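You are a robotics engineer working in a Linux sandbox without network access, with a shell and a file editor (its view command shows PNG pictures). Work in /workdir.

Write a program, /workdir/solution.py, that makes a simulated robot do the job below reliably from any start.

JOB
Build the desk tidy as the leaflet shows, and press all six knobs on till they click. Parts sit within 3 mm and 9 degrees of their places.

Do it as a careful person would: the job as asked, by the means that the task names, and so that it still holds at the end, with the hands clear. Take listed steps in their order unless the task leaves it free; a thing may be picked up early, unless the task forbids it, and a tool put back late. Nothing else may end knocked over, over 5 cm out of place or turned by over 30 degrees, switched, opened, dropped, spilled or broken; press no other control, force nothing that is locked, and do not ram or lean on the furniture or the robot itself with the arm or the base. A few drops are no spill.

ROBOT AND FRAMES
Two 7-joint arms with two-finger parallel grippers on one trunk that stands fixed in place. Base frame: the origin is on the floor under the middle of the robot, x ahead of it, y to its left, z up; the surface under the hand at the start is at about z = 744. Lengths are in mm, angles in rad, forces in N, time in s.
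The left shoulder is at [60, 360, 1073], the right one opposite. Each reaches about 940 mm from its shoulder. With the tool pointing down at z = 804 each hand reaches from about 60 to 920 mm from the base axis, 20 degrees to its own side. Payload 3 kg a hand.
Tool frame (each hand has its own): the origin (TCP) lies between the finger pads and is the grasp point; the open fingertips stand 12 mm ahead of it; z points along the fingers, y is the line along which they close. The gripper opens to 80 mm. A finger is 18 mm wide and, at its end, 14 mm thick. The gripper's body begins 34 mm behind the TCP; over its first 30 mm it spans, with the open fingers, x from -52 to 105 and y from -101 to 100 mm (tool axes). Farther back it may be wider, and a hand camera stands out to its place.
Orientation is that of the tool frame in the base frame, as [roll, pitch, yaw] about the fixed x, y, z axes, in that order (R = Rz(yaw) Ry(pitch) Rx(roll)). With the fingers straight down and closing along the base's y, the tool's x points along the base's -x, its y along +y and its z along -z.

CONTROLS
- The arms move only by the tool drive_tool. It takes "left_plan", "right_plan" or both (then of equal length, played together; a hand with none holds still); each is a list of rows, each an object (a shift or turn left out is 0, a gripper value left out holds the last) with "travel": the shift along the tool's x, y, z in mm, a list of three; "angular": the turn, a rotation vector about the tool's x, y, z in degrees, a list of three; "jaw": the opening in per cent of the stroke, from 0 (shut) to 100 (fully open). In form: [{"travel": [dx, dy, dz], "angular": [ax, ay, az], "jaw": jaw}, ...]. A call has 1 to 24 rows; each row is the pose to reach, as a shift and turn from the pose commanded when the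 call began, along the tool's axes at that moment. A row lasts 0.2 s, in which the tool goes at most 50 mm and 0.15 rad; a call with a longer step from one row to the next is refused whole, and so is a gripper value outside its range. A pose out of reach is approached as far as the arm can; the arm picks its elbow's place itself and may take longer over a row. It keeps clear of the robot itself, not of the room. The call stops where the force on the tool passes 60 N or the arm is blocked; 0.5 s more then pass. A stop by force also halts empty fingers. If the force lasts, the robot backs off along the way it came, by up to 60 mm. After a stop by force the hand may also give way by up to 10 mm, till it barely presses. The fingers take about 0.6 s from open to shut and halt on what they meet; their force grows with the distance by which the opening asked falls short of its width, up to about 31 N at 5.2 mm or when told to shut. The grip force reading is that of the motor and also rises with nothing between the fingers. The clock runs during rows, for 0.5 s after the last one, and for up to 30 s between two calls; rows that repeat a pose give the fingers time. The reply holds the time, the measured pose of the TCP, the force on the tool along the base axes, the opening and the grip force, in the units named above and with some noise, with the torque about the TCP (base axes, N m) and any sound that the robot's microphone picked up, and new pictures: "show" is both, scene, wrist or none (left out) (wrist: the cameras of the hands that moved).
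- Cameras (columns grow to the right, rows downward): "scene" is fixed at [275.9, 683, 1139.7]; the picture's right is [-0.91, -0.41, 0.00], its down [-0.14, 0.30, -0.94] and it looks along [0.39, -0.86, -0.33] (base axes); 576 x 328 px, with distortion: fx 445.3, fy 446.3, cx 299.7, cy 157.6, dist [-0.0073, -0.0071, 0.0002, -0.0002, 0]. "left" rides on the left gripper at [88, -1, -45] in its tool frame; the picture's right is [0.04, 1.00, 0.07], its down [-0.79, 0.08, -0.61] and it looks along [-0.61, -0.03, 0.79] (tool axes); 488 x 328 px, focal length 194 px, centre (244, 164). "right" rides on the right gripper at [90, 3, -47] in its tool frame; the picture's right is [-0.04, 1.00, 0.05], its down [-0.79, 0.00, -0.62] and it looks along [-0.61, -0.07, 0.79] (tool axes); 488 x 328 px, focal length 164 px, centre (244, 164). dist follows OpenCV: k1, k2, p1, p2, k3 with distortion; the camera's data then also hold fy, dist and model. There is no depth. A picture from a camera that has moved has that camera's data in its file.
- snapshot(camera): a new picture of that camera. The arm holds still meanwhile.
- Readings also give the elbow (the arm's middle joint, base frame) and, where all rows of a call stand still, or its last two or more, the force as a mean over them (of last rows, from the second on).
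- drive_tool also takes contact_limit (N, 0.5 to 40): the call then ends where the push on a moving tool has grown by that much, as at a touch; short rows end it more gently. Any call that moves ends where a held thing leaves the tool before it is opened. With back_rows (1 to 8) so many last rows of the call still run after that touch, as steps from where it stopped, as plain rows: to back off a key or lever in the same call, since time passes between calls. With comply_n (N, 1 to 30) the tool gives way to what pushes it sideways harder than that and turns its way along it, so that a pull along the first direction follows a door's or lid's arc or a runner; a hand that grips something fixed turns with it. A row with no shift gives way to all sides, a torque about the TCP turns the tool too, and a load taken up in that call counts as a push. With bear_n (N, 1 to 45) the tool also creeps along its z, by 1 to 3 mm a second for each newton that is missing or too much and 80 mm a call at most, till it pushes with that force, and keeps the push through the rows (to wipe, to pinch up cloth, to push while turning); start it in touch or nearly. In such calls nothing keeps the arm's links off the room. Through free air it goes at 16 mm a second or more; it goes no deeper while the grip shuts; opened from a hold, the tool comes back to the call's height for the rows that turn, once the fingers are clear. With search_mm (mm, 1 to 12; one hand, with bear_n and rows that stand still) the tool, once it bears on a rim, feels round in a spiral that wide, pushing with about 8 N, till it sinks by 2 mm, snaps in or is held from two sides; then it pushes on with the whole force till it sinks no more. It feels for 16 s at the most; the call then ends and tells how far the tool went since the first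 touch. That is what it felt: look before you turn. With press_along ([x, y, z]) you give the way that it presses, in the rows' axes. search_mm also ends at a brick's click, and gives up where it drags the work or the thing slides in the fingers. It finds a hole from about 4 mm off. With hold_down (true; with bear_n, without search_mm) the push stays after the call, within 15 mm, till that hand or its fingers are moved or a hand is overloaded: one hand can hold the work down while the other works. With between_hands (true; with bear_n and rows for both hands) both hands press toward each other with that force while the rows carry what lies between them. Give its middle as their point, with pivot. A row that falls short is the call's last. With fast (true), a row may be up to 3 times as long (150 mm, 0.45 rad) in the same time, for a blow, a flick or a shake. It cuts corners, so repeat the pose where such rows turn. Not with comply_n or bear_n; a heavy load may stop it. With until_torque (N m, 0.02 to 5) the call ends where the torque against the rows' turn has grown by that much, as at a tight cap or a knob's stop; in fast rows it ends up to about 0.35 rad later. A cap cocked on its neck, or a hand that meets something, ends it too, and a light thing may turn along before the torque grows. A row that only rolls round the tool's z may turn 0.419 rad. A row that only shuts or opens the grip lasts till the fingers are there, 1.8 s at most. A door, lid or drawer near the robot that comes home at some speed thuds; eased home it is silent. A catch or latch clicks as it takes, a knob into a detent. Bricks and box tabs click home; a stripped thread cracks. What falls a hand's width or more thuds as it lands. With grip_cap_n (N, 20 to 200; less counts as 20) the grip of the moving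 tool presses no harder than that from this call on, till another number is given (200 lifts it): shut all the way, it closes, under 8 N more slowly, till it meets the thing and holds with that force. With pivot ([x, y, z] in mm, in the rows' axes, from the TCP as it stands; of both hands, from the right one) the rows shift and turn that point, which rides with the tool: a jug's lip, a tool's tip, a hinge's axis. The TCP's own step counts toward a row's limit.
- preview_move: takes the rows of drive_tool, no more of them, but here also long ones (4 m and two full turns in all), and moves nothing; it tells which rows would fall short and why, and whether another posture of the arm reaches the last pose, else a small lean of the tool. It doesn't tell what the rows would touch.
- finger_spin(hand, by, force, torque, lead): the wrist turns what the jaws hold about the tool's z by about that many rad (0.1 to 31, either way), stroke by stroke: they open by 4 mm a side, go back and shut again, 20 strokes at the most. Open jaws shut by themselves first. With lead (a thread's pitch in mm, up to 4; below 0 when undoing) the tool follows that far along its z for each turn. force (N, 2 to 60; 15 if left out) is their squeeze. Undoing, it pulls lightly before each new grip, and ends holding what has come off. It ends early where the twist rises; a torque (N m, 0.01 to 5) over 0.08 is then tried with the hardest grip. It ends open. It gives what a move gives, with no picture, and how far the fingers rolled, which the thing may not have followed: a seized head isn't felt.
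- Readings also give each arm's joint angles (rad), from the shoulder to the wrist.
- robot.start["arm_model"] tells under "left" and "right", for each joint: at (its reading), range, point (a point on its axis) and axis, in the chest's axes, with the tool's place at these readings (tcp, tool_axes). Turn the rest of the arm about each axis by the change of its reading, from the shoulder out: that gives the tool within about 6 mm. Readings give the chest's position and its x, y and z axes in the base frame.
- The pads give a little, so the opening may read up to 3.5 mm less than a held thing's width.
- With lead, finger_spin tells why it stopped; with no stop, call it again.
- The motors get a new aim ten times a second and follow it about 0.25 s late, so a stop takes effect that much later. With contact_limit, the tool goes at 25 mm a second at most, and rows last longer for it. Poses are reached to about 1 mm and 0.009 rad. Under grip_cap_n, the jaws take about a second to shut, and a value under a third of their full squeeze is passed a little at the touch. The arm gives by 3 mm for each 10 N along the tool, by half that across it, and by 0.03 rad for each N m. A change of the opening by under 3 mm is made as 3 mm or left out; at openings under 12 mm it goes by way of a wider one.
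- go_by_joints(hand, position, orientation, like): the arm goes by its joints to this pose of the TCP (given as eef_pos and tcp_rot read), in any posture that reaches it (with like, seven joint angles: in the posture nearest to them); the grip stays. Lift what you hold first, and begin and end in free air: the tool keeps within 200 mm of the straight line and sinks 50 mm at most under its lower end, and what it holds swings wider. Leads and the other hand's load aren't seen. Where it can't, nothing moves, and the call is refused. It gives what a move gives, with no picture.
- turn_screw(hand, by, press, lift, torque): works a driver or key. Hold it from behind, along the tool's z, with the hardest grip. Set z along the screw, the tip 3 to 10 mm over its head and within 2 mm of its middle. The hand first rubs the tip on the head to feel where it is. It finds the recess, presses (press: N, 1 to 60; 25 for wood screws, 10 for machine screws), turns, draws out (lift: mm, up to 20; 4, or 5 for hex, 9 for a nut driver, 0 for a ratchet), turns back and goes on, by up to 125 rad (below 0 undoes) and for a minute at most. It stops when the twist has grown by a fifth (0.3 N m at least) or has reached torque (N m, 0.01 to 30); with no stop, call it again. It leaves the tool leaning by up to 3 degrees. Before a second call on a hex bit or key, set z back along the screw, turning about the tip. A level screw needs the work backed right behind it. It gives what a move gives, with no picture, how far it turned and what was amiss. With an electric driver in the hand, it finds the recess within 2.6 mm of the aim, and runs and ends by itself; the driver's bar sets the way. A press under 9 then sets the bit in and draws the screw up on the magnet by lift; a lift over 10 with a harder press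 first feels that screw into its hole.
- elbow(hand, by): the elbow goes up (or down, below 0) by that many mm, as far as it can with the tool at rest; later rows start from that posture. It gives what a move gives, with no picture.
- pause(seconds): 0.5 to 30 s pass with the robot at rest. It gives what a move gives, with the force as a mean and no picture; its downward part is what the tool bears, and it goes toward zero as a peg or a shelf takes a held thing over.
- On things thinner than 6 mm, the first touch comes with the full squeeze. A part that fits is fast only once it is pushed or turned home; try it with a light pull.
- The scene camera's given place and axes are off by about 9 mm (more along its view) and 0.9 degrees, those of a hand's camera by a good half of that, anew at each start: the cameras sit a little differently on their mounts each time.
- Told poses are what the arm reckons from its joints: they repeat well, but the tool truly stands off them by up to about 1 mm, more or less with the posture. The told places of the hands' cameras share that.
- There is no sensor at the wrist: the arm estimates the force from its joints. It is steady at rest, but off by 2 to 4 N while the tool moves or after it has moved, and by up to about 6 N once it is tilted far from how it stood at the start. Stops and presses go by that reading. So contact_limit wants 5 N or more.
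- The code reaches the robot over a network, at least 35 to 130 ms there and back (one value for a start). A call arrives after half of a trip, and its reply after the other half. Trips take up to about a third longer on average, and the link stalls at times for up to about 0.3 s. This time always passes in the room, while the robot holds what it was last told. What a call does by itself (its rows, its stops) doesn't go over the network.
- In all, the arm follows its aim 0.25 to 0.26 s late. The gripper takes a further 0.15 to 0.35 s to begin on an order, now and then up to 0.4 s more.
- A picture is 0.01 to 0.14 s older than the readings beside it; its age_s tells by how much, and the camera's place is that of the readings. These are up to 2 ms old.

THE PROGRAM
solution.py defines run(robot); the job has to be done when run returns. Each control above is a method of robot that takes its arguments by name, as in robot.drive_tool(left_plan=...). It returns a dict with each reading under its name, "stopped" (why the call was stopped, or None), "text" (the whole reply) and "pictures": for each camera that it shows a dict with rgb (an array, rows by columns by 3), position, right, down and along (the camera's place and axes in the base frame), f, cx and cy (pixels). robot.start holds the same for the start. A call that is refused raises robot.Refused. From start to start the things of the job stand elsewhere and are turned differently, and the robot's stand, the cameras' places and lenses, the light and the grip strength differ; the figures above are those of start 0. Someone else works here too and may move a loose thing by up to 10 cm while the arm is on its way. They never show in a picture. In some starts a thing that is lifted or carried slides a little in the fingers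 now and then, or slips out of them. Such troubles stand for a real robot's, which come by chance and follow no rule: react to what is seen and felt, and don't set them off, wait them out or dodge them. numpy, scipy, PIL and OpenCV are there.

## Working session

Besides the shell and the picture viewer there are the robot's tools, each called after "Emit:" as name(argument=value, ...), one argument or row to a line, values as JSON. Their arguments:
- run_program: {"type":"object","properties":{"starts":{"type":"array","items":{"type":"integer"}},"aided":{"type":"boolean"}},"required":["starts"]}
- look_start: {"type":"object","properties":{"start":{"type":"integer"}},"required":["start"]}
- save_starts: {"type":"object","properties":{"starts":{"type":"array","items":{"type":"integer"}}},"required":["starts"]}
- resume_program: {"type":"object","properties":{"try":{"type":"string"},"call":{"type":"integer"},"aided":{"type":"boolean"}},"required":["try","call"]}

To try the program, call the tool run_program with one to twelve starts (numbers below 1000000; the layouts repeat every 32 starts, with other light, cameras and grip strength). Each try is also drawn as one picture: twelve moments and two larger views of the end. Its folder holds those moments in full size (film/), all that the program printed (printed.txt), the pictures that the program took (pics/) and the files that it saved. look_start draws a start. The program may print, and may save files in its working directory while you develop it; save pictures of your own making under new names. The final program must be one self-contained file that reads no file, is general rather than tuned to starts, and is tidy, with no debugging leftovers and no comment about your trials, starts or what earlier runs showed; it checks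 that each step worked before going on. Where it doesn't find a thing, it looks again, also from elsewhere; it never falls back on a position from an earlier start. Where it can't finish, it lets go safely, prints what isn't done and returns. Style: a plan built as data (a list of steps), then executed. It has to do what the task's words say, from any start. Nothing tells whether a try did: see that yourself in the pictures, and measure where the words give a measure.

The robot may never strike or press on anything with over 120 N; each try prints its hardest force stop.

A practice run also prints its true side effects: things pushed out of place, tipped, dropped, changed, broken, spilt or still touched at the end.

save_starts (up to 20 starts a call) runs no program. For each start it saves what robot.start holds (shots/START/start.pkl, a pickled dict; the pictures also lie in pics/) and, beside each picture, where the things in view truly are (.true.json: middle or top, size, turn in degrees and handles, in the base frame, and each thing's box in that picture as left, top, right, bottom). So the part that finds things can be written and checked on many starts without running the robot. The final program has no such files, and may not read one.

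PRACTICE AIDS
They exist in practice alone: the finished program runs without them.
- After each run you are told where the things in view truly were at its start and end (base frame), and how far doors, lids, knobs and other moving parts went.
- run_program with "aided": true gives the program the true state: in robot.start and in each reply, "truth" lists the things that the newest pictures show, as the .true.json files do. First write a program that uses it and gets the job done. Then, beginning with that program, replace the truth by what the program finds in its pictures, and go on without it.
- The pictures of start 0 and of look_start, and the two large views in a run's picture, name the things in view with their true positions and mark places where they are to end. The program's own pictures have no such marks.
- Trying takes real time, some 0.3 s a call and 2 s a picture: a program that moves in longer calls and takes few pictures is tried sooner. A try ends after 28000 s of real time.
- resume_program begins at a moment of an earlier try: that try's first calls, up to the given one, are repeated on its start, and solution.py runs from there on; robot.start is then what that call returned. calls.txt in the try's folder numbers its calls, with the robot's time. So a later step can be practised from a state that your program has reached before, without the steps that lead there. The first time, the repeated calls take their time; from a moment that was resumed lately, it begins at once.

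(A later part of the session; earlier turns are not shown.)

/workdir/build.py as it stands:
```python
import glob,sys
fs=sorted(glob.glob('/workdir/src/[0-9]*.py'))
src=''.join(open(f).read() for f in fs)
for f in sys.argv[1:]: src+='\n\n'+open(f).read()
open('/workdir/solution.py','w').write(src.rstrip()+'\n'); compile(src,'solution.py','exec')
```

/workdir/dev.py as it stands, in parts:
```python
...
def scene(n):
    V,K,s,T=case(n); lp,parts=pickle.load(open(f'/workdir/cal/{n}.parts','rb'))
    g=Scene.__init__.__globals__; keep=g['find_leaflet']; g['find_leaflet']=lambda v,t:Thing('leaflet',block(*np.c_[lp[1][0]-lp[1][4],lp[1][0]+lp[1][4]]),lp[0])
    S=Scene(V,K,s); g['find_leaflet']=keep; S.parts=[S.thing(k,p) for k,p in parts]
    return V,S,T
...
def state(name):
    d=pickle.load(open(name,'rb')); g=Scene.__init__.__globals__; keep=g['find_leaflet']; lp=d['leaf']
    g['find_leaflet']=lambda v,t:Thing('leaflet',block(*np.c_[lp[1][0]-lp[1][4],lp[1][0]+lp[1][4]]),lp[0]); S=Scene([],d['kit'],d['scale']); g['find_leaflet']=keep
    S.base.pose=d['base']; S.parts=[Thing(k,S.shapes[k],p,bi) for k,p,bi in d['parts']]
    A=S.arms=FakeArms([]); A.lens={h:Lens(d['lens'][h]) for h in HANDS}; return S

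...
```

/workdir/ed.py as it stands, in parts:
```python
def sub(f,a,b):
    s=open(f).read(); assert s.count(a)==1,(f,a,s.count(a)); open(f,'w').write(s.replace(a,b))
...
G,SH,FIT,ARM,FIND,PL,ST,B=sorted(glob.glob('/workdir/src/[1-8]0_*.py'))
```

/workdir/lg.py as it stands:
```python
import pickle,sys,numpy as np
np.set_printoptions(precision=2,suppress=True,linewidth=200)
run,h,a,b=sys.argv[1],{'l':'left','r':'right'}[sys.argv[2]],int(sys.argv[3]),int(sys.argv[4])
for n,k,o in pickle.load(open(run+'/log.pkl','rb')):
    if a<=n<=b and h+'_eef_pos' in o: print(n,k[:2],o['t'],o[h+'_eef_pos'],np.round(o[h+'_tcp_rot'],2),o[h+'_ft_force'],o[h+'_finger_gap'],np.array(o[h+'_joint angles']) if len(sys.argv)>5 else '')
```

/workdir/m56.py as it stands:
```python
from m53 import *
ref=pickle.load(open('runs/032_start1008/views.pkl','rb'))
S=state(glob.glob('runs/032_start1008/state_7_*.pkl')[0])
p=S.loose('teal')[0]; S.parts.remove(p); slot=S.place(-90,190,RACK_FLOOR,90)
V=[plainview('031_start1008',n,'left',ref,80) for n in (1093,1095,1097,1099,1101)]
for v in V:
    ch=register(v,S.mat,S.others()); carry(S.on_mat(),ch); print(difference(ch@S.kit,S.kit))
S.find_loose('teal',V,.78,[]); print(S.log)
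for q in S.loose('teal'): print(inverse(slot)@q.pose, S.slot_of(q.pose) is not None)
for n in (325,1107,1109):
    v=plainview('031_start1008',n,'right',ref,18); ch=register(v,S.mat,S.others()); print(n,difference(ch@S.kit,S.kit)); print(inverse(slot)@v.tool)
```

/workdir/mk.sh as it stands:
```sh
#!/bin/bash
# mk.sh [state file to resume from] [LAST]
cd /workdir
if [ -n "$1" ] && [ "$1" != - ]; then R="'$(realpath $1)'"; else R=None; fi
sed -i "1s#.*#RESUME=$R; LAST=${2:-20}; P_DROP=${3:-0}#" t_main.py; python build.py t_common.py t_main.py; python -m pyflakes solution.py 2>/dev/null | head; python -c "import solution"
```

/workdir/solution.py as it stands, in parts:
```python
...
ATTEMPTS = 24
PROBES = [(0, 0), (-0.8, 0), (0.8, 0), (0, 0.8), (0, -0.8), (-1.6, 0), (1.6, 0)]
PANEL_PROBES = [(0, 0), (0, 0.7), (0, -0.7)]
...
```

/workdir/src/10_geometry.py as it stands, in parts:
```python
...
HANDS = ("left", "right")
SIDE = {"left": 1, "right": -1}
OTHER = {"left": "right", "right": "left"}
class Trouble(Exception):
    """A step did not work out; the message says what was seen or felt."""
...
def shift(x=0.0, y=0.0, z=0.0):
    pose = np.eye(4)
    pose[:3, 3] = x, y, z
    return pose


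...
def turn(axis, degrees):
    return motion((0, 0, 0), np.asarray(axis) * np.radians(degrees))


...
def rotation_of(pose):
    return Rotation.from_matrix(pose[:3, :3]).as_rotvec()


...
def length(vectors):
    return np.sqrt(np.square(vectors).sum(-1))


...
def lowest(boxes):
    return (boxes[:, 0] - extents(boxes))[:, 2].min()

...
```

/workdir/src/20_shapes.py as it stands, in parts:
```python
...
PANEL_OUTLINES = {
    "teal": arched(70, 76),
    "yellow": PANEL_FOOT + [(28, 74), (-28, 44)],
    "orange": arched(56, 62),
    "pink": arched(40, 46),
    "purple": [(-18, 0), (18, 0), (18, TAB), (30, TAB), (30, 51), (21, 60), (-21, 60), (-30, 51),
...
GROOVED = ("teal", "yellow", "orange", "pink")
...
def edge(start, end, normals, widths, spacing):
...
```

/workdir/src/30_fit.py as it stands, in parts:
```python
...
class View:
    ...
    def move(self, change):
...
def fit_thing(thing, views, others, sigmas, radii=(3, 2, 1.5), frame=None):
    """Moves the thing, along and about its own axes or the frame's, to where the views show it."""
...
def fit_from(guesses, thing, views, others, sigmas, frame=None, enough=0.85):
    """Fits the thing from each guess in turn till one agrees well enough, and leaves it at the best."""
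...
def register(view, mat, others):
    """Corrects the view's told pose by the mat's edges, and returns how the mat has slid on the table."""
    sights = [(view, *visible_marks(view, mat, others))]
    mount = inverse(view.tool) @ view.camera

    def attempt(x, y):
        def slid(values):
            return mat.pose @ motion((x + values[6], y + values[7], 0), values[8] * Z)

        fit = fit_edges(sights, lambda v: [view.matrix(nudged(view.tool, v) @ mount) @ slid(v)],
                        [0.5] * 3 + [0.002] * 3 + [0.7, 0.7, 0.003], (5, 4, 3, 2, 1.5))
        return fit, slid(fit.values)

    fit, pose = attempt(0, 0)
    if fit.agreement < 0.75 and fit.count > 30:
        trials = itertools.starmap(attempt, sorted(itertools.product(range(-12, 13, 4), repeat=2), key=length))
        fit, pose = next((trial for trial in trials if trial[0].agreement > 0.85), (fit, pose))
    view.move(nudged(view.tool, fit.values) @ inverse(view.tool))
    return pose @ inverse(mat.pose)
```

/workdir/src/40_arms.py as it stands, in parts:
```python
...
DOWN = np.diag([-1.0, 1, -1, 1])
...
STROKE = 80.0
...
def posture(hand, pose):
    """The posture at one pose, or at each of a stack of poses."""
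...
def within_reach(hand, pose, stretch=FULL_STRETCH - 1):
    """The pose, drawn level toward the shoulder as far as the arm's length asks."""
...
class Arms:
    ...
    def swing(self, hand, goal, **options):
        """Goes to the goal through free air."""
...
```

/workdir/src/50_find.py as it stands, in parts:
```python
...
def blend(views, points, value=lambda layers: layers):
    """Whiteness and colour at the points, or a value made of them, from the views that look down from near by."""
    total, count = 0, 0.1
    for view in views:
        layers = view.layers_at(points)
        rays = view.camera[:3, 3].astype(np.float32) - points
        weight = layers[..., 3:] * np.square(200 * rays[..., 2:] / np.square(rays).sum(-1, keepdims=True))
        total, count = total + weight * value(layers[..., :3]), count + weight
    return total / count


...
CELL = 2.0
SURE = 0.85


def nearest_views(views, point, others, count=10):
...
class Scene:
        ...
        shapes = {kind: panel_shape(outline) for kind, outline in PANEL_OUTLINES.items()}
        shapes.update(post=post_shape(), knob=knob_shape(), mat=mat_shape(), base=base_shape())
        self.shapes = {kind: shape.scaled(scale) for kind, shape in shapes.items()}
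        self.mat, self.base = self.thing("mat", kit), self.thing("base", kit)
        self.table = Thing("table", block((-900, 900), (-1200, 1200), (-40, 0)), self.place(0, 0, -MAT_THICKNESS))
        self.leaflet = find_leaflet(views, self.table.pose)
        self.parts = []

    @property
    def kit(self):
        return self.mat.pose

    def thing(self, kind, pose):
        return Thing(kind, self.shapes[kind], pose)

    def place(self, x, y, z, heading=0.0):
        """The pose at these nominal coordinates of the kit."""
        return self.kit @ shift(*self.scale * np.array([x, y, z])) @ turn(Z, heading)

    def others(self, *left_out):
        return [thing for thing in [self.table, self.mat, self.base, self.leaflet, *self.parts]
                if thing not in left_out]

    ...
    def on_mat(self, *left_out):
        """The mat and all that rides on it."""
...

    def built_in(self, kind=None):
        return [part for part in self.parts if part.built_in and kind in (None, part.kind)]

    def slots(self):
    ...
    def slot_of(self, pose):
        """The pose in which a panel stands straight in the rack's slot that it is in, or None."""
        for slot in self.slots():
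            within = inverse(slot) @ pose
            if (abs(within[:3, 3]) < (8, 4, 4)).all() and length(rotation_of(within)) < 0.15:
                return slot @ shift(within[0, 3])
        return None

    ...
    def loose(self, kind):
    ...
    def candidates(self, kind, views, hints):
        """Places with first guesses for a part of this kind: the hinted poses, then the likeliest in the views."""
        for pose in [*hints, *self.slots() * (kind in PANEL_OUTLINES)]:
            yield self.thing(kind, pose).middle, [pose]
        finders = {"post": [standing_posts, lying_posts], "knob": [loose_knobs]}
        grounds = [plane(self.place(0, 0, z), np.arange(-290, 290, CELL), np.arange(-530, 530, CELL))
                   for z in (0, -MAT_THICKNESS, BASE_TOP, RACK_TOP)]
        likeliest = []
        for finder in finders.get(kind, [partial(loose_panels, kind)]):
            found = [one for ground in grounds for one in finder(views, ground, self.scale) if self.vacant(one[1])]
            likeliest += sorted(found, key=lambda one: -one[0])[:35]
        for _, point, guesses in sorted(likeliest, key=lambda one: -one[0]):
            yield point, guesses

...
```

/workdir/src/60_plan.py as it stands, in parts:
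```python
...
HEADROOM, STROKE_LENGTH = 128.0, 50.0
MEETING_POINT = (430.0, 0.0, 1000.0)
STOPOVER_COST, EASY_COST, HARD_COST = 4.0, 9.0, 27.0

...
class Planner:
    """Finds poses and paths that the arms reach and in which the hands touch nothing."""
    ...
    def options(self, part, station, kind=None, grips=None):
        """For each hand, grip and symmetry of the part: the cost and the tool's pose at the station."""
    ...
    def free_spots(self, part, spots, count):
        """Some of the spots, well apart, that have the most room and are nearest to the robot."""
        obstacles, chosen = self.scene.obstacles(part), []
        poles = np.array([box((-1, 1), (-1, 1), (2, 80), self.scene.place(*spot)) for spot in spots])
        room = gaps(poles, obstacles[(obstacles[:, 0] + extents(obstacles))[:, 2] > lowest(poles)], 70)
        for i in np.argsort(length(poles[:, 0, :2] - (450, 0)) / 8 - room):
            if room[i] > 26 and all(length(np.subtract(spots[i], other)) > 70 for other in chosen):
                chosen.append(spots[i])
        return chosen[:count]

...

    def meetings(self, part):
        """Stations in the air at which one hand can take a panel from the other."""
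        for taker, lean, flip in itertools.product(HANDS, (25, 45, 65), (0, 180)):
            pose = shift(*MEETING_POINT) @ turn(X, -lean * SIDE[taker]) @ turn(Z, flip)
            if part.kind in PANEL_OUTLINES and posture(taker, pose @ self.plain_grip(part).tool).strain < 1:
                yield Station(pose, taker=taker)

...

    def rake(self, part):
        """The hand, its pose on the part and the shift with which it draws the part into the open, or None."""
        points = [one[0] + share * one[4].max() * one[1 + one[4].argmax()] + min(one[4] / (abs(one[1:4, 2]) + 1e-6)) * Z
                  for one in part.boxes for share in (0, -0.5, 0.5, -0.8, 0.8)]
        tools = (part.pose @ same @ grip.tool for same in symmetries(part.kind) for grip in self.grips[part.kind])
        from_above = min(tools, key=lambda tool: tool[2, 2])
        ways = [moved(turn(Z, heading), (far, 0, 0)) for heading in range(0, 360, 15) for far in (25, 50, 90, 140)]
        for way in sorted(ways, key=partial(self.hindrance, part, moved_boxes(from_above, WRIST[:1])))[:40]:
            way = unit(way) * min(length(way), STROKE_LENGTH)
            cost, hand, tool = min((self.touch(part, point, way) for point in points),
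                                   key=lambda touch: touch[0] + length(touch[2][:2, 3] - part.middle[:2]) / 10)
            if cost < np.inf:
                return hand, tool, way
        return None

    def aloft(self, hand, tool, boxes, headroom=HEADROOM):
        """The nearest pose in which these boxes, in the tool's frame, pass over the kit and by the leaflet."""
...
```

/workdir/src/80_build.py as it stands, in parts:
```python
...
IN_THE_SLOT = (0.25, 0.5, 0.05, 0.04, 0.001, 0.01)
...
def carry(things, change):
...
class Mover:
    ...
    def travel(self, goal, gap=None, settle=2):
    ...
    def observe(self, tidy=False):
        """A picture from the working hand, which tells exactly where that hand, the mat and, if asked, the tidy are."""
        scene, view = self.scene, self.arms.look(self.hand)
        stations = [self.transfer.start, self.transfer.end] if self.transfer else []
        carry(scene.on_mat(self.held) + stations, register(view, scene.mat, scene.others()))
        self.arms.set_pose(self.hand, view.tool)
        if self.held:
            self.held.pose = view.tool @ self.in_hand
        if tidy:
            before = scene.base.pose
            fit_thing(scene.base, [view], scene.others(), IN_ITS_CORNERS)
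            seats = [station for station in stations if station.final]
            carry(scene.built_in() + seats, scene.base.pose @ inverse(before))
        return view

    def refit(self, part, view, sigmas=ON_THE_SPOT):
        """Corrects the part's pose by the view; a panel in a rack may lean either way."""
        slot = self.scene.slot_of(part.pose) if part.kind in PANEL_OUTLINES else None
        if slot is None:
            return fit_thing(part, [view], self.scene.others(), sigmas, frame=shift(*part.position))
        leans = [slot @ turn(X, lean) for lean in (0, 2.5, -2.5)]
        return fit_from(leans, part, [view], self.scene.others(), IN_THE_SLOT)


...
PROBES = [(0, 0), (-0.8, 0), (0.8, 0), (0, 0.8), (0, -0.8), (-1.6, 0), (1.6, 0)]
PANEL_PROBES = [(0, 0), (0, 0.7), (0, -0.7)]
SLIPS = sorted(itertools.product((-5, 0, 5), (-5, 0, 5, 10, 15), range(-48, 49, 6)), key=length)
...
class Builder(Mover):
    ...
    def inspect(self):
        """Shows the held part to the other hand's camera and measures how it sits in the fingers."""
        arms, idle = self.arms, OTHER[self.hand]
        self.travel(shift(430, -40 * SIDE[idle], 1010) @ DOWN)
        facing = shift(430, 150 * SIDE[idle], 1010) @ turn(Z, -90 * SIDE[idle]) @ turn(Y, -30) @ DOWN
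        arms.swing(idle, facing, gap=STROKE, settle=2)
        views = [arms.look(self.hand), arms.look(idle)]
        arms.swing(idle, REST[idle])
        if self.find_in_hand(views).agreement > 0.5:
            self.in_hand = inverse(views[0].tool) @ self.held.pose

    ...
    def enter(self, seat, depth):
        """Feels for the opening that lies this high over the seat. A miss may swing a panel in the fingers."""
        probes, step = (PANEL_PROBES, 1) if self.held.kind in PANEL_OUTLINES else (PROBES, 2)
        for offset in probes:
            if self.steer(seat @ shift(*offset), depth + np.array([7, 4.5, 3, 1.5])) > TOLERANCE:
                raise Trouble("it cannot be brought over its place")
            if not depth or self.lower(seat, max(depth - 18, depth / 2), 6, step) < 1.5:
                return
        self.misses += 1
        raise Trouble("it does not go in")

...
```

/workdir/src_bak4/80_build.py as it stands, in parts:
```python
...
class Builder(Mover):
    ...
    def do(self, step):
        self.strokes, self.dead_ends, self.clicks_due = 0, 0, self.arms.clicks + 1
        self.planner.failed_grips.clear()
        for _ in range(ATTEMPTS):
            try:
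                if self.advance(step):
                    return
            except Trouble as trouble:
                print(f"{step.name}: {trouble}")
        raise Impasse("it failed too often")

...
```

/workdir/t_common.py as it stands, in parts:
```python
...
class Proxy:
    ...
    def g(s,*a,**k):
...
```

```bash
cd /workdir && rm -rf src_bak5 && cp -r src src_bak5 && cat ed.py && python - <<'E'
from ed import *
sub(FIND,"SURE = 0.85\n","SURE = 0.85\nLEANS_IN_SLOT = np.array([turn(X, angle) for angle in (0, 2.5, -2.5, 4.5, -4.5)])\n")
sub(FIND,"""            within = inverse(slot) @ pose
            if (abs(within[:3, 3]) < (8, 4, 4)).all() and length(rotation_of(within)) < 0.15:
""","""            within = shift(z=-30) @ inverse(slot) @ pose @ shift(z=30)
            if (abs(within[:3, 3]) < (8, 8, 6)).all() and length(rotation_of(within)) < 0.3:
""")
sub(FIND,"""        for pose in [*hints, *self.slots() * (kind in PANEL_OUTLINES)]:
            yield self.thing(kind, pose).middle, [pose]
""","""        racked = [slot @ LEANS_IN_SLOT for slot in self.slots() if kind in PANEL_OUTLINES]
        for guesses in [[pose] for pose in hints] + racked:
            yield self.thing(kind, guesses[0]).middle, guesses
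""")
sub(B,"""        leans = [slot @ turn(X, lean) for lean in (0, 2.5, -2.5)]
        return fit_from(leans, part, [view], self.scene.others(), IN_THE_SLOT)
""","""        return fit_from(slot @ LEANS_IN_SLOT, part, [view], self.scene.others(), IN_THE_SLOT)
""")
sub(PL,"[:, 2] > lowest(poles)], 70)","[:, 2] > lowest(poles) + 5], 70)")
sub(B,"""        probes, step = (PANEL_PROBES, 1) if self.held.kind in PANEL_OUTLINES else (PROBES, 2)
        for offset in probes:
""","""        step = 1 if self.held.kind in PANEL_OUTLINES else 2
        for offset in GROOVE_PROBES if self.held.kind in GROOVED else PROBES:
""")
sub(B,"PANEL_PROBES = ","GROOVE_PROBES = ")
# registration
sub(FIT,'''"""Corrects the view's told pose by the mat's edges, and returns how the mat has slid on the table."""''',
 '''"""Corrects the view's told pose by the mat's edges; returns how the mat has slid on the table, and the fit."""''')
sub(FIT,"range(-12, 13, 4)","range(-28, 29, 4)")
sub(FIT,"    return pose @ inverse(mat.pose)\n","    return pose @ inverse(mat.pose), fit\n")
sub(FIND,"""    def built_in(self, kind=None):
""","""    def anchor(self, views):
        \"\"\"Moves the views so that each shows the mat just where the scene has it.\"\"\"
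        for view in views:
            view.move(inverse(register(view, self.mat, self.others())[0]))

    def built_in(self, kind=None):
""")
sub(B,"""        for view in views:
            view.move(inverse(register(view, scene.mat, scene.others())))
        fit_thing(scene.base""","""        scene.anchor(views)
        fit_thing(scene.base""")
sub(B,"""                for view in views:
                    view.move(inverse(register(view, scene.mat, scene.others())))
""","""                scene.anchor(views)
""")
sub(B,"""        carry(scene.on_mat(self.held) + stations, register(view, scene.mat, scene.others()))
""","""        slide, fit = register(view, scene.mat, scene.others())
        if fit.count > 60 and fit.agreement < 0.4:
            raise Trouble("the mat is not where it was")
        carry(scene.on_mat(self.held) + stations, slide)
""")
# meeting point
sub(PL,"MEETING_POINT = (430.0, 0.0, 1000.0)\n","")
sub(PL,"""    def meetings(self, part):
""","""    @property
    def meeting_point(self):
        \"\"\"Where the hands meet: over the free front of the mat, which catches what slips.\"\"\"
        return shift(*self.scene.place(-65, 0, 0)[:3, 3] + 225 * Z)

    def meetings(self, part):
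""")
sub(PL,"pose = shift(*MEETING_POINT) @","pose = self.meeting_point @")
sub(B,"""        arms, idle = self.arms, OTHER[self.hand]
        self.travel(shift(430, -40 * SIDE[idle], 1010) @ DOWN)
        facing = shift(430, 150 * SIDE[idle], 1010) @ turn(Z, -90 * SIDE[idle]) @ turn(Y, -30) @ DOWN
        arms.swing(idle, facing, gap=STROKE, settle=2)
""","""        arms, idle, place = self.arms, OTHER[self.hand], shift(z=-25) @ self.planner.meeting_point
        self.travel(self.aloft(place @ shift(y=-40 * SIDE[idle]) @ DOWN))
        facing = place @ shift(y=150 * SIDE[idle]) @ turn(Z, -90 * SIDE[idle]) @ turn(Y, -30) @ DOWN
        arms.swing(idle, within_reach(idle, facing), gap=STROKE, settle=2)
""")
E
grep -n "strokes" src/*.py; cat > m57.py <<'E'
from dev import *
seen=set()
for d in sorted(glob.glob('runs/02[0-9]_*')+glob.glob('runs/03[02]_*')):
    f=sorted(glob.glob(d+'/state_0_*.pkl')); n=int(d.split('start')[1])%32
    if not f or n in seen: continue
    seen.add(n); S=state(f[0]); P=Planner(S,S.arms); out=[]
    for h in HANDS:
        idle=OTHER[h]; place=shift(z=-25)@P.meeting_point
        a=posture(h,place @ shift(y=-40 * SIDE[idle]) @ DOWN); b=posture(idle,place @ shift(y=150 * SIDE[idle]) @ turn(Z, -90 * SIDE[idle]) @ turn(Y, -30) @ DOWN)
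        out+=['%.1f/%d %.1f/%d'%(a.strain,a.stretch,b.strain,b.stretch)]
    p=S.loose('yellow')[0]; edge=np.array([g.width>30 for g in P.grips['yellow']]); M=list(P.meetings(p))
    C=np.array([P.options(p,m)[0].min(2)[:,edge] for m in M]).min(0)
    print(n,out,len(M),(C<np.inf).sum(1),edge.sum())
E
python m57.py
```

```text
def sub(f,a,b):
    s=open(f).read(); assert s.count(a)==1,(f,a,s.count(a)); open(f,'w').write(s.replace(a,b))
def between(f,a,b,new):
    s=open(f).read(); assert s.count(a)==1,(f,a,s.count(a)); i=s.index(a); j=s.index(b,i+1) if b else len(s); open(f,'w').write(s[:i]+new+s[j:])
import glob
G,SH,FIT,ARM,FIND,PL,ST,B=sorted(glob.glob('/workdir/src/[1-8]0_*.py'))
src/60_plan.py:134:        self.failed_grips, self.strokes = [], []
src/60_plan.py:288:                      for start, tried in self.strokes)
src/80_build.py:385:            self.planner.strokes.append((part.middle, way))
src/80_build.py:453:        if planner.urgency(parts[0]) < 150 and abs(parts[0].pose[2, 2]) < 0.7 and len(planner.strokes) < 4:
src/80_build.py:465:        if transfer.cost > HARD_COST and transfer.grip.grope and len(planner.strokes) < 4:
src/80_build.py:490:        self.planner.failed_grips, self.planner.strokes = [], []
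12 ['0.0/590 0.0/476', '0.0/520 0.0/504'] 8 [13 13] 86
3 ['0.0/514 0.0/400', '0.0/455 0.0/425'] 8 [13 13] 88
5 ['0.0/636 0.0/433', '0.0/431 0.0/513'] 9 [13 16] 86
7 ['0.0/574 0.0/517', '0.0/584 0.0/513'] 8 [13 13] 88
8 ['0.0/553 0.0/522', '0.0/602 0.0/503'] 9 [16 13] 86
11 ['0.0/584 0.0/463', '0.0/506 0.0/493'] 9 [13 16] 86
14 ['0.0/589 0.0/454', '0.0/491 0.0/492'] 9 [13 16] 88
15 ['0.0/521 0.0/433', '0.0/496 0.0/443'] 8 [13 13] 86
16 ['0.0/584 0.0/404', '0.0/424 0.0/469'] 9 [13 16] 88
17 ['0.0/508 0.0/456', '0.0/533 0.0/446'] 8 [13 13] 86
18 ['0.0/545 0.0/327', '0.0/339 0.1/418'] 7 [13  5] 86
20 ['0.0/460 0.0/393', '0.0/475 0.0/387'] 8 [13 13] 86
21 ['0.0/604 0.0/475', '0.0/511 0.0/511'] 9 [13 16] 86
22 ['0.0/519 0.0/456', '0.0/528 0.0/452'] 8 [13 13] 86
23 ['0.0/536 0.0/325', '0.0/342 0.0/410'] 7 [13  5] 88
24 ['0.0/588 0.0/484', '0.0/532 0.0/505'] 8 [13 13] 86
25 ['0.0/609 0.0/468', '0.0/500 0.0/510'] 9 [13 16] 88
28 ['0.0/489 0.0/441', '0.0/521 0.0/428'] 8 [13 13] 86
0 ['0.0/608 0.0/507', '0.0/555 0.0/527'] 9 [13 16] 88
2 ['0.0/503 0.0/527', '0.0/629 0.0/479'] 9 [16 13] 86
4 ['0.0/435 0.0/366', '0.0/450 0.0/359'] 8 [13 13] 86
6 ['0.0/513 0.0/445', '0.0/516 0.0/444'] 8 [13 13] 86
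9 ['0.0/466 0.0/461', '0.0/558 0.0/424'] 8 [13 13] 88
10 ['0.0/490 0.0/519', '0.0/623 0.0/468'] 9 [16 13] 86
13 ['0.0/487 0.0/440', '0.0/523 0.0/425'] 8 [13 13] 88
19 ['0.0/496 0.0/425', '0.0/497 0.0/425'] 8 [13 13] 86
26 ['0.0/493 0.0/441', '0.0/520 0.0/430'] 8 [13 13] 86
27 ['0.0/570 0.0/486', '0.0/543 0.0/496'] 8 [13 13] 86
29 ['0.0/457 0.0/344', '0.0/414 0.0/364'] 8 [13 13] 88
30 ['0.0/511 0.0/469', '0.0/550 0.0/454'] 8 [13 13] 88
31 ['0.0/635 0.0/511', '0.0/545 0.0/545'] 9 [13 16] 88
1 ['0.0/500 0.0/416', '0.0/486 0.0/422'] 8 [13 13] 88
```

```bash
cd /workdir && python - <<'E'
from ed import *
sub(PL,"""    def rake(self, part):
""","""    def worth_raking(self, part):
        return sum(length(part.middle - start) < 80 for start, _ in self.strokes) < 4

    def rake(self, part):
""")
sub(B,"< 0.7 and len(planner.strokes) < 4:","< 0.7 and planner.worth_raking(parts[0]):")
sub(B,"transfer.grip.grope and len(planner.strokes) < 4:","transfer.grip.grope and planner.worth_raking(transfer.part):")
sub(B,"        self.planner.failed_grips, self.planner.strokes = [], []\n","        self.planner.failed_grips.clear()\n")
E
sed -n '/STEP 5/,/STEP 6/p' runs/032_start1001/printed.txt | cut -c1-250; python lg.py runs/032_start1001 r 529 537
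```

```text
STEP 5 front left post call 522
 pick right 1.7 [-156, -53, 62] lean0 hd0 -> [15, 70, 84] lean0 hd0  t=1542
  #529 refit post 0.99/116 [-0.41 -0.3  -0.01 -0.45]
  #531 refit post 0.98/113 [-0.01 -0.19 -0.04  0.21]
    #533 {'stopped': 'stopped in row 1 (right hand): the force on the tool passed its limit at 60 N (the readings are from after the stop); the commanded pose is now the measured one'}
  #536 hold 0.93/104 [ 0.09  0.74 -0.08 -0.69  0.58  0.22]
  steer [ 0.04  0.05 86.12] [0.03 0.04 0.38]
  lower 0.7 67.0 [ 0.08  0.   67.62] [-3.3  0.6  2.3]
  lower 1.0 -1.0 [0.2  0.34 0.02] [-1.8  0.4  3.9]
  #547 refit seat 0.99/111 [ 0.02 -0.37 -0.4   0.8 ]
STEP 6 left teal back panel call 547
530 dr 1562.1 [468.5, 5.4, 835.2] [ 3.14  0.   -2.87] [-0.8, -1.1, 2.6] 34.6 
532 dr 1564.0 [468.1, 5.4, 812.9] [ 3.14  0.   -2.86] [-1.7, -0.8, 0.7] 34.6 
533 dr 1565.1 [468.2, 5.7, 814.4] [ 3.14  0.   -2.86] [-1.4, 0.3, 3.1] 20.5 
534 dr 1566.3 [468.5, 5.2, 829.7] [ 3.14  0.   -2.86] [-1.5, 0.3, -0.5] 20.5 
535 dr 1569.8 [590.4, 162.1, 931.8] [ 3.14  0.   -2.86] [-1.8, -1.0, 0.8] 20.1 
537 dr 1570.9 [590.5, 162.1, 931.9] [-3.13  0.01 -2.84] [-2.1, -0.1, 2.7] 20.1 
```

```bash
cd /workdir && python build.py && python lint.py; sed -i 's/ch=register(v,S.mat,S.others())/ch=register(v,S.mat,S.others())[0]/' m53.py m56.py; grep -ln "register(" *.py; ./mk.sh - 20 0.15 && grep -n "^RESUME" solution.py
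```

```text
unused global []
unused def []
unused attr set()
m11.py
m26.py
m27.py
m28.py
m34.py
m36.py
m41.py
m42.py
m51.py
m53.py
m56.py
solution.py
solution_031.py
2209:RESUME=None; LAST=20; P_DROP=0.15
```

Emit:
run_program(
  starts=[1001,1005,1008,178],
  aided=true,
)

```text
start 1001: the program ran to its end; ended at 1516 s after 866 calls; force stops 0; side effects: none; picture: runs/033_start1001/film.png
truly, at the start (base frame, mm): grooved post middle [448.0, 82.0, 782.0], turned 96.0 degrees; grooved post middle [533.0, 166.0, 792.0], turned 82.0 degrees; grooved post middle [625.0, 405.0, 792.0], turned 42.0 degrees; grooved post middle [480.0, 9.0, 782.0], turned -73.0 degrees; grooved post middle [716.0, -155.0, 792.0], turned 148.0 degrees; grooved post middle [764.0, 207.0, 768.0], turned -172.0 degrees; teal tidy panel middle [596.0, 282.0, 793.0], turned -75.0 degrees; teal tidy panel middle [651.0, 296.0, 793.0], turned -75.0 degrees; yellow tidy panel middle [631.0, -79.0, 792.0], turned -75.0 degrees; yellow tidy panel middle [741.0, -51.0, 792.0], turned 105.0 degrees; orange tidy panel middle [541.0, 268.0, 786.0], turned 105.0 degrees; purple divider middle [486.0, 253.0, 786.0], turned -75.0 degrees; pink tidy panel middle [576.0, -94.0, 779.0], turned 105.0 degrees; pink tidy panel middle [686.0, -65.0, 779.0], turned 105.0 degrees; raspberry knob middle [403.0, 256.0, 753.0], turned -162.0 degrees; raspberry knob middle [557.0, 403.0, 762.0], turned -164.0 degrees
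truly, at the end (base frame, mm): grooved post middle [644.0, 41.0, 803.0], turned 105.0 degrees; grooved post middle [691.0, 122.0, 803.0], turned 102.0 degrees; grooved post middle [675.0, 185.0, 803.0], turned 12.0 degrees; grooved post middle [628.0, 105.0, 803.0], turned -76.0 degrees; grooved post middle [708.0, 58.0, 803.0], turned 104.0 degrees; grooved post middle [611.0, 169.0, 803.0], turned -75.0 degrees; teal tidy panel middle [683.0, 153.0, 802.0], turned -75.0 degrees; teal tidy panel middle [699.0, 90.0, 802.0], turned -75.0 degrees; yellow tidy panel middle [643.0, 177.0, 801.0], turned 15.0 degrees; yellow tidy panel middle [676.0, 50.0, 801.0], turned 15.0 degrees; orange tidy panel middle [659.0, 113.0, 795.0], turned -165.0 degrees; purple divider middle [668.0, 81.0, 786.0], turned -75.0 degrees; pink tidy panel middle [619.0, 136.0, 787.0], turned 104.0 degrees; pink tidy panel middle [636.0, 73.0, 787.0], turned 105.0 degrees; raspberry knob middle [644.0, 41.0, 849.0], turned 52.0 degrees; raspberry knob middle [675.0, 185.0, 849.0], turned -112.0 degrees

start 1005: the program ran to its end; ended at 1288 s after 749 calls; force stops 1, the hardest at 60 N; side effects: none; picture: runs/033_start1005/film.png
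truly, at the start (base frame, mm): grooved post middle [474.0, 290.0, 797.0], turned 118.0 degrees; grooved post middle [440.0, 157.0, 787.0], turned 99.0 degrees; grooved post middle [790.0, 278.0, 760.0], turned 91.0 degrees; grooved post middle [505.0, -146.0, 797.0], turned 10.0 degrees; grooved post middle [510.0, -201.0, 797.0], turned -116.0 degrees; grooved post middle [710.0, -283.0, 787.0], turned -38.0 degrees; teal tidy panel middle [567.0, 214.0, 798.0], turned -85.0 degrees; teal tidy panel middle [653.0, -139.0, 798.0], turned 95.0 degrees; yellow tidy panel middle [511.0, 210.0, 797.0], turned 95.0 degrees; yellow tidy panel middle [710.0, -134.0, 797.0], turned 95.0 degrees; orange tidy panel middle [680.0, 224.0, 791.0], turned 95.0 degrees; purple divider middle [540.0, -148.0, 791.0], turned 95.0 degrees; pink tidy panel middle [597.0, -144.0, 784.0], turned 95.0 degrees; pink tidy panel middle [624.0, 219.0, 784.0], turned -85.0 degrees; raspberry knob middle [458.0, 357.0, 757.0], turned -19.0 degrees; raspberry knob middle [485.0, 69.0, 767.0], turned 153.0 degrees
truly, at the end (base frame, mm): grooved post middle [620.0, 105.0, 808.0], turned 96.0 degrees; grooved post middle [625.0, 39.0, 808.0], turned 94.0 degrees; grooved post middle [691.0, 44.0, 808.0], turned -175.0 degrees; grooved post middle [686.0, 111.0, 808.0], turned 5.0 degrees; grooved post middle [631.0, -27.0, 808.0], turned 94.0 degrees; grooved post middle [697.0, -22.0, 808.0], turned -86.0 degrees; teal tidy panel middle [688.0, 78.0, 807.0], turned -85.0 degrees; teal tidy panel middle [693.0, 12.0, 807.0], turned 95.0 degrees; yellow tidy panel middle [653.0, 108.0, 806.0], turned 5.0 degrees; yellow tidy panel middle [664.0, -24.0, 806.0], turned 5.0 degrees; orange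 tidy panel middle [658.0, 42.0, 800.0], turned -175.0 degrees; purple divider middle [660.0, 9.0, 790.0], turned 95.0 degrees; pink tidy panel middle [623.0, 73.0, 792.0], turned 95.0 degrees; pink tidy panel middle [628.0, 6.0, 792.0], turned -85.0 degrees; raspberry knob middle [619.0, 105.0, 854.0], turned 77.0 degrees; raspberry knob middle [685.0, 110.0, 854.0], turned 12.0 degrees

start 1008: the program ran to its end; ended at 973 s after 593 calls; force stops 0; side effects: none; picture: runs/033_start1008/film.png
truly, at the start (base frame, mm): grooved post middle [571.0, 207.0, 785.0], turned -67.0 degrees; grooved post middle [493.0, 75.0, 795.0], turned -40.0 degrees; grooved post middle [727.0, 23.0, 795.0], turned 179.0 degrees; grooved post middle [506.0, -484.0, 785.0], turned 83.0 degrees; grooved post middle [511.0, -133.0, 795.0], turned -174.0 degrees; grooved post middle [675.0, -510.0, 785.0], turned -15.0 degrees; teal tidy panel middle [694.0, 12.0, 796.0], turned 84.0 degrees; teal tidy panel middle [528.0, 29.0, 796.0], turned 84.0 degrees; yellow tidy panel middle [638.0, 17.0, 795.0], turned 84.0 degrees; yellow tidy panel middle [491.0, -321.0, 795.0], turned -96.0 degrees; orange tidy panel middle [583.0, 23.0, 790.0], turned 84.0 degrees; purple divider middle [656.0, -338.0, 789.0], turned -96.0 degrees; pink tidy panel middle [601.0, -332.0, 782.0], turned -96.0 degrees; pink tidy panel middle [546.0, -326.0, 782.0], turned -96.0 degrees; raspberry knob middle [422.0, -174.0, 756.0], turned -13.0 degrees; raspberry knob middle [555.0, -204.0, 766.0], turned -159.0 degrees
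truly, at the end (base frame, mm): grooved post middle [613.0, -92.0, 806.0], turned -97.0 degrees; grooved post middle [606.0, -156.0, 806.0], turned -97.0 degrees; grooved post middle [670.0, -163.0, 806.0], turned 174.0 degrees; grooved post middle [599.0, -221.0, 806.0], turned 84.0 degrees; grooved post middle [677.0, -99.0, 806.0], turned 174.0 degrees; grooved post middle [664.0, -228.0, 806.0], turned -96.0 degrees; teal tidy panel middle [667.0, -195.0, 805.0], turned 84.0 degrees; teal tidy panel middle [673.0, -131.0, 805.0], turned 84.0 degrees; yellow tidy panel middle [632.0, -225.0, 804.0], turned -7.0 degrees; yellow tidy panel middle [645.0, -96.0, 804.0], turned -7.0 degrees; orange tidy panel middle [639.0, -160.0, 798.0], turned -7.0 degrees; purple divider middle [635.0, -192.0, 789.0], turned -96.0 degrees; pink tidy panel middle [603.0, -188.0, 791.0], turned -96.0 degrees; pink tidy panel middle [609.0, -123.0, 791.0], turned -96.0 degrees; raspberry knob middle [606.0, -156.0, 851.0], turned 101.0 degrees; raspberry knob middle [671.0, -163.0, 851.0], turned -174.0 degrees

start 178: the program ran to its end; ended at 1566 s after 884 calls; force stops 0; side effects: none; picture: runs/033_start178/film.png
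truly, at the start (base frame, mm): grooved post middle [428.0, -191.0, 787.0], turned -157.0 degrees; grooved post middle [364.0, -79.0, 777.0], turned 112.0 degrees; grooved post middle [713.0, 54.0, 777.0], turned -150.0 degrees; grooved post middle [367.0, -455.0, 787.0], turned 168.0 degrees; grooved post middle [521.0, -565.0, 749.0], turned -5.0 degrees; grooved post middle [586.0, -479.0, 787.0], turned 5.0 degrees; teal tidy panel middle [451.0, 16.0, 788.0], turned -98.0 degrees; teal tidy panel middle [517.0, -366.0, 788.0], turned -97.0 degrees; yellow tidy panel middle [567.0, 0.0, 787.0], turned -98.0 degrees; yellow tidy panel middle [575.0, -374.0, 787.0], turned 82.0 degrees; orange tidy panel middle [625.0, -7.0, 781.0], turned -98.0 degrees; purple divider middle [509.0, 8.0, 780.0], turned -98.0 degrees; pink tidy panel middle [401.0, -351.0, 774.0], turned 82.0 degrees; pink tidy panel middle [459.0, -358.0, 774.0], turned 82.0 degrees; raspberry knob middle [468.0, 118.0, 757.0], turned -145.0 degrees; raspberry knob middle [537.0, 122.0, 757.0], turned -102.0 degrees
truly, at the end (base frame, mm): grooved post middle [597.0, -188.0, 799.0], turned -8.0 degrees; grooved post middle [529.0, -179.0, 799.0], turned -101.0 degrees; grooved post middle [605.0, -121.0, 799.0], turned 172.0 degrees; grooved post middle [538.0, -112.0, 799.0], turned -98.0 degrees; grooved post middle [519.0, -247.0, 799.0], turned -100.0 degrees; grooved post middle [586.0, -256.0, 799.0], turned -8.0 degrees; teal tidy panel middle [601.0, -154.0, 797.0], turned -98.0 degrees; teal tidy panel middle [591.0, -222.0, 797.0], turned -99.0 degrees; yellow tidy panel middle [571.0, -117.0, 796.0], turned -8.0 degrees; yellow tidy panel middle [553.0, -251.0, 796.0], turned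 -8.0 degrees; orange tidy panel middle [563.0, -184.0, 790.0], turned -8.0 degrees; purple divider middle [557.0, -218.0, 780.0], turned -98.0 degrees; pink tidy panel middle [534.0, -145.0, 782.0], turned 83.0 degrees; pink tidy panel middle [524.0, -213.0, 782.0], turned 83.0 degrees; raspberry knob middle [587.0, -256.0, 846.0], turned -155.0 degrees; raspberry knob middle [606.0, -121.0, 846.0], turned 164.0 degrees
```

```bash
cd /workdir; python br.py 4 1800; grep -B6 -A3 "passed its limit" runs/033_start1005/printed.txt | cut -c1-160
```

```text
== runs/033_start1001
5 post#226: R2(0>0) x x x x x x x !it does not go in! insp0.91(-0,0,0) on drop5 <279 post@[-111,13,11]z[-.6,.8,]y> R12(-29>60)S R2(0>0)
7 teal#360: L2(0>0) drop15 <372 teal@[85,-34,49]z[-,-,1]y>
10 purple#494: R4(0>0) x x x x x
14 knob#636: L4(0>0) drop13 <647 knob@[84,0,101]z[,,1]y> PRESS
15 knob#669: L3(14>14) PRESS
16 knob#707: L3(0>0) PRESS
17 knob#750: R3(0>0) PRESS
18 knob#796: R3(0>0) PRESS
19 knob#842: L3(0>0) ALL DONE
== runs/033_start1005
7 teal#226: R2(0>0) !it has slid in the fingers! insp0.99(0,-0,0) on
8 yellow#255: R3(0>0) drop12 <265 yellow@[6,107,10]z[.7,-.7,.2]y.98> rake <289 yellow@[-41,98,8]z[.6,-.8,.2]y.98> rake <314 yellow@[-62,95,2]z[.6,-.8,]y1> L11(0>24)H insp0.97(0,2,0) on
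14 knob#488: L3(0>0) PRESS
15 knob#535: L3(-15>-15) POP PRESS
18 knob#620: R3(0>0) drop5 <632 knob@[-6,-344,-2]z[,,1]y> R3(0>0) PRESS
19 knob#683: L4(-15>-14) drop5 <693 knob@[-139,350,-2]z[,,1]y> L3(-15>-14) PRESS ALL DONE
== runs/033_start1008
14 knob#382: L4(-15>-14) drop13 <396 knob@[85,0,101]z[,,1]y> PRESS
18 knob#527: R3(-14>-15) !is not where it was! <533 knob@[20,-455,-2]z[,-,1]y> L3(14>14)
19 knob#568: R3(0>0) ALL DONE
== runs/033_start178
4 post#157: R6(-40>50) x x x x x x x !it does not go in! insp0.84(1,-1,-2) on x x
13 pink#438: R8(-10>-10) x x x !it does not go in! drop7 <468 pink@[-51,-272,8]z[.9,-.3,-.3]y.96> rake <489 pink@[-28,-299,2]z[1,-.2,-]y1,knob@[-68,-321,8]z[,-,1]y> R21(-10>-10)S L9(0>25)H SLIP15 <535 pink@[-81,-59,2]z[.9,-.5,-]y1> L9(0>25)H insp0.69(-1,1,-0) aside x x L5(0>0)
17 knob#720: R4(-14>-15) drop18 <732 knob@[16,1,101]z[,-,1]y> PRESS
19 knob#781: R4(2>45) drop7 <791 knob@[-60,269,10]z[-1,-.1,-.1]y.02> R16(-3>0)S R6(-45>45) !it has slid in the fingers! insp0.79(2,-0,-1) on PRESS ALL DONE
 RAKE yellow@[6, 107, 10] z[0.7, -0.7, 0.2] y0.98 ('right', '[1, 117, 23] lean-9 hd85', array([-49.,  -9.,   0.]))
    #287 {'stopped': "stopped in row 9 (right hand): contact"}
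left yellow side panel: the yellow part had to be drawn into the open
 searched #289-303 missing [] ['yellow@[-41, 98, 8] z[0.6, -0.8, 0.2] y0.98'] [(0.0, 0.51), (0.0, 0.6), (0.0, 0.48), (0.0, 0.64), (0.0, 0.95)]
 RAKE yellow@[-41, 98, 8] z[0.6, -0.8, 0.2] y0.98 ('right', '[-48, 95, 23] lean0 hd-169', array([-49.,  -9.,   0.]))
    #312 {'stopped': "stopped in row 8 (right hand): contact"}
    #313 {'stopped': 'stopped in row 13 (right hand): the force on the tool passed its limit at 60 N (the readings are from after the stop); the commanded pose 
left yellow side panel: the yellow part had to be drawn into the open
 searched #314-329 missing [] ['yellow@[-62, 95, 2] z[0.6, -0.8, 0.0] y1.0'] [(0.0, 0.77), (0.0, 0.76), (0.0, 0.76), (0.0, 0.76), (0.0, 0.95)]
 pick left 10.9 [-72, 110, 14] lean0 hd-54 -> [-65, -7, 255] lean24 hd-94 STOPOVER t=616
```

```bash
cd /workdir && python - <<'E'
from ed import *
sub(B,"(-1.6, 0), (1.6, 0)]","(-1.6, 0), (1.6, 0), (-2.4, 0), (2.4, 0)]")
E
./mk.sh - 20 0 && grep -n "^RESUME" solution.py
```

```text
2209:RESUME=None; LAST=20; P_DROP=0
```

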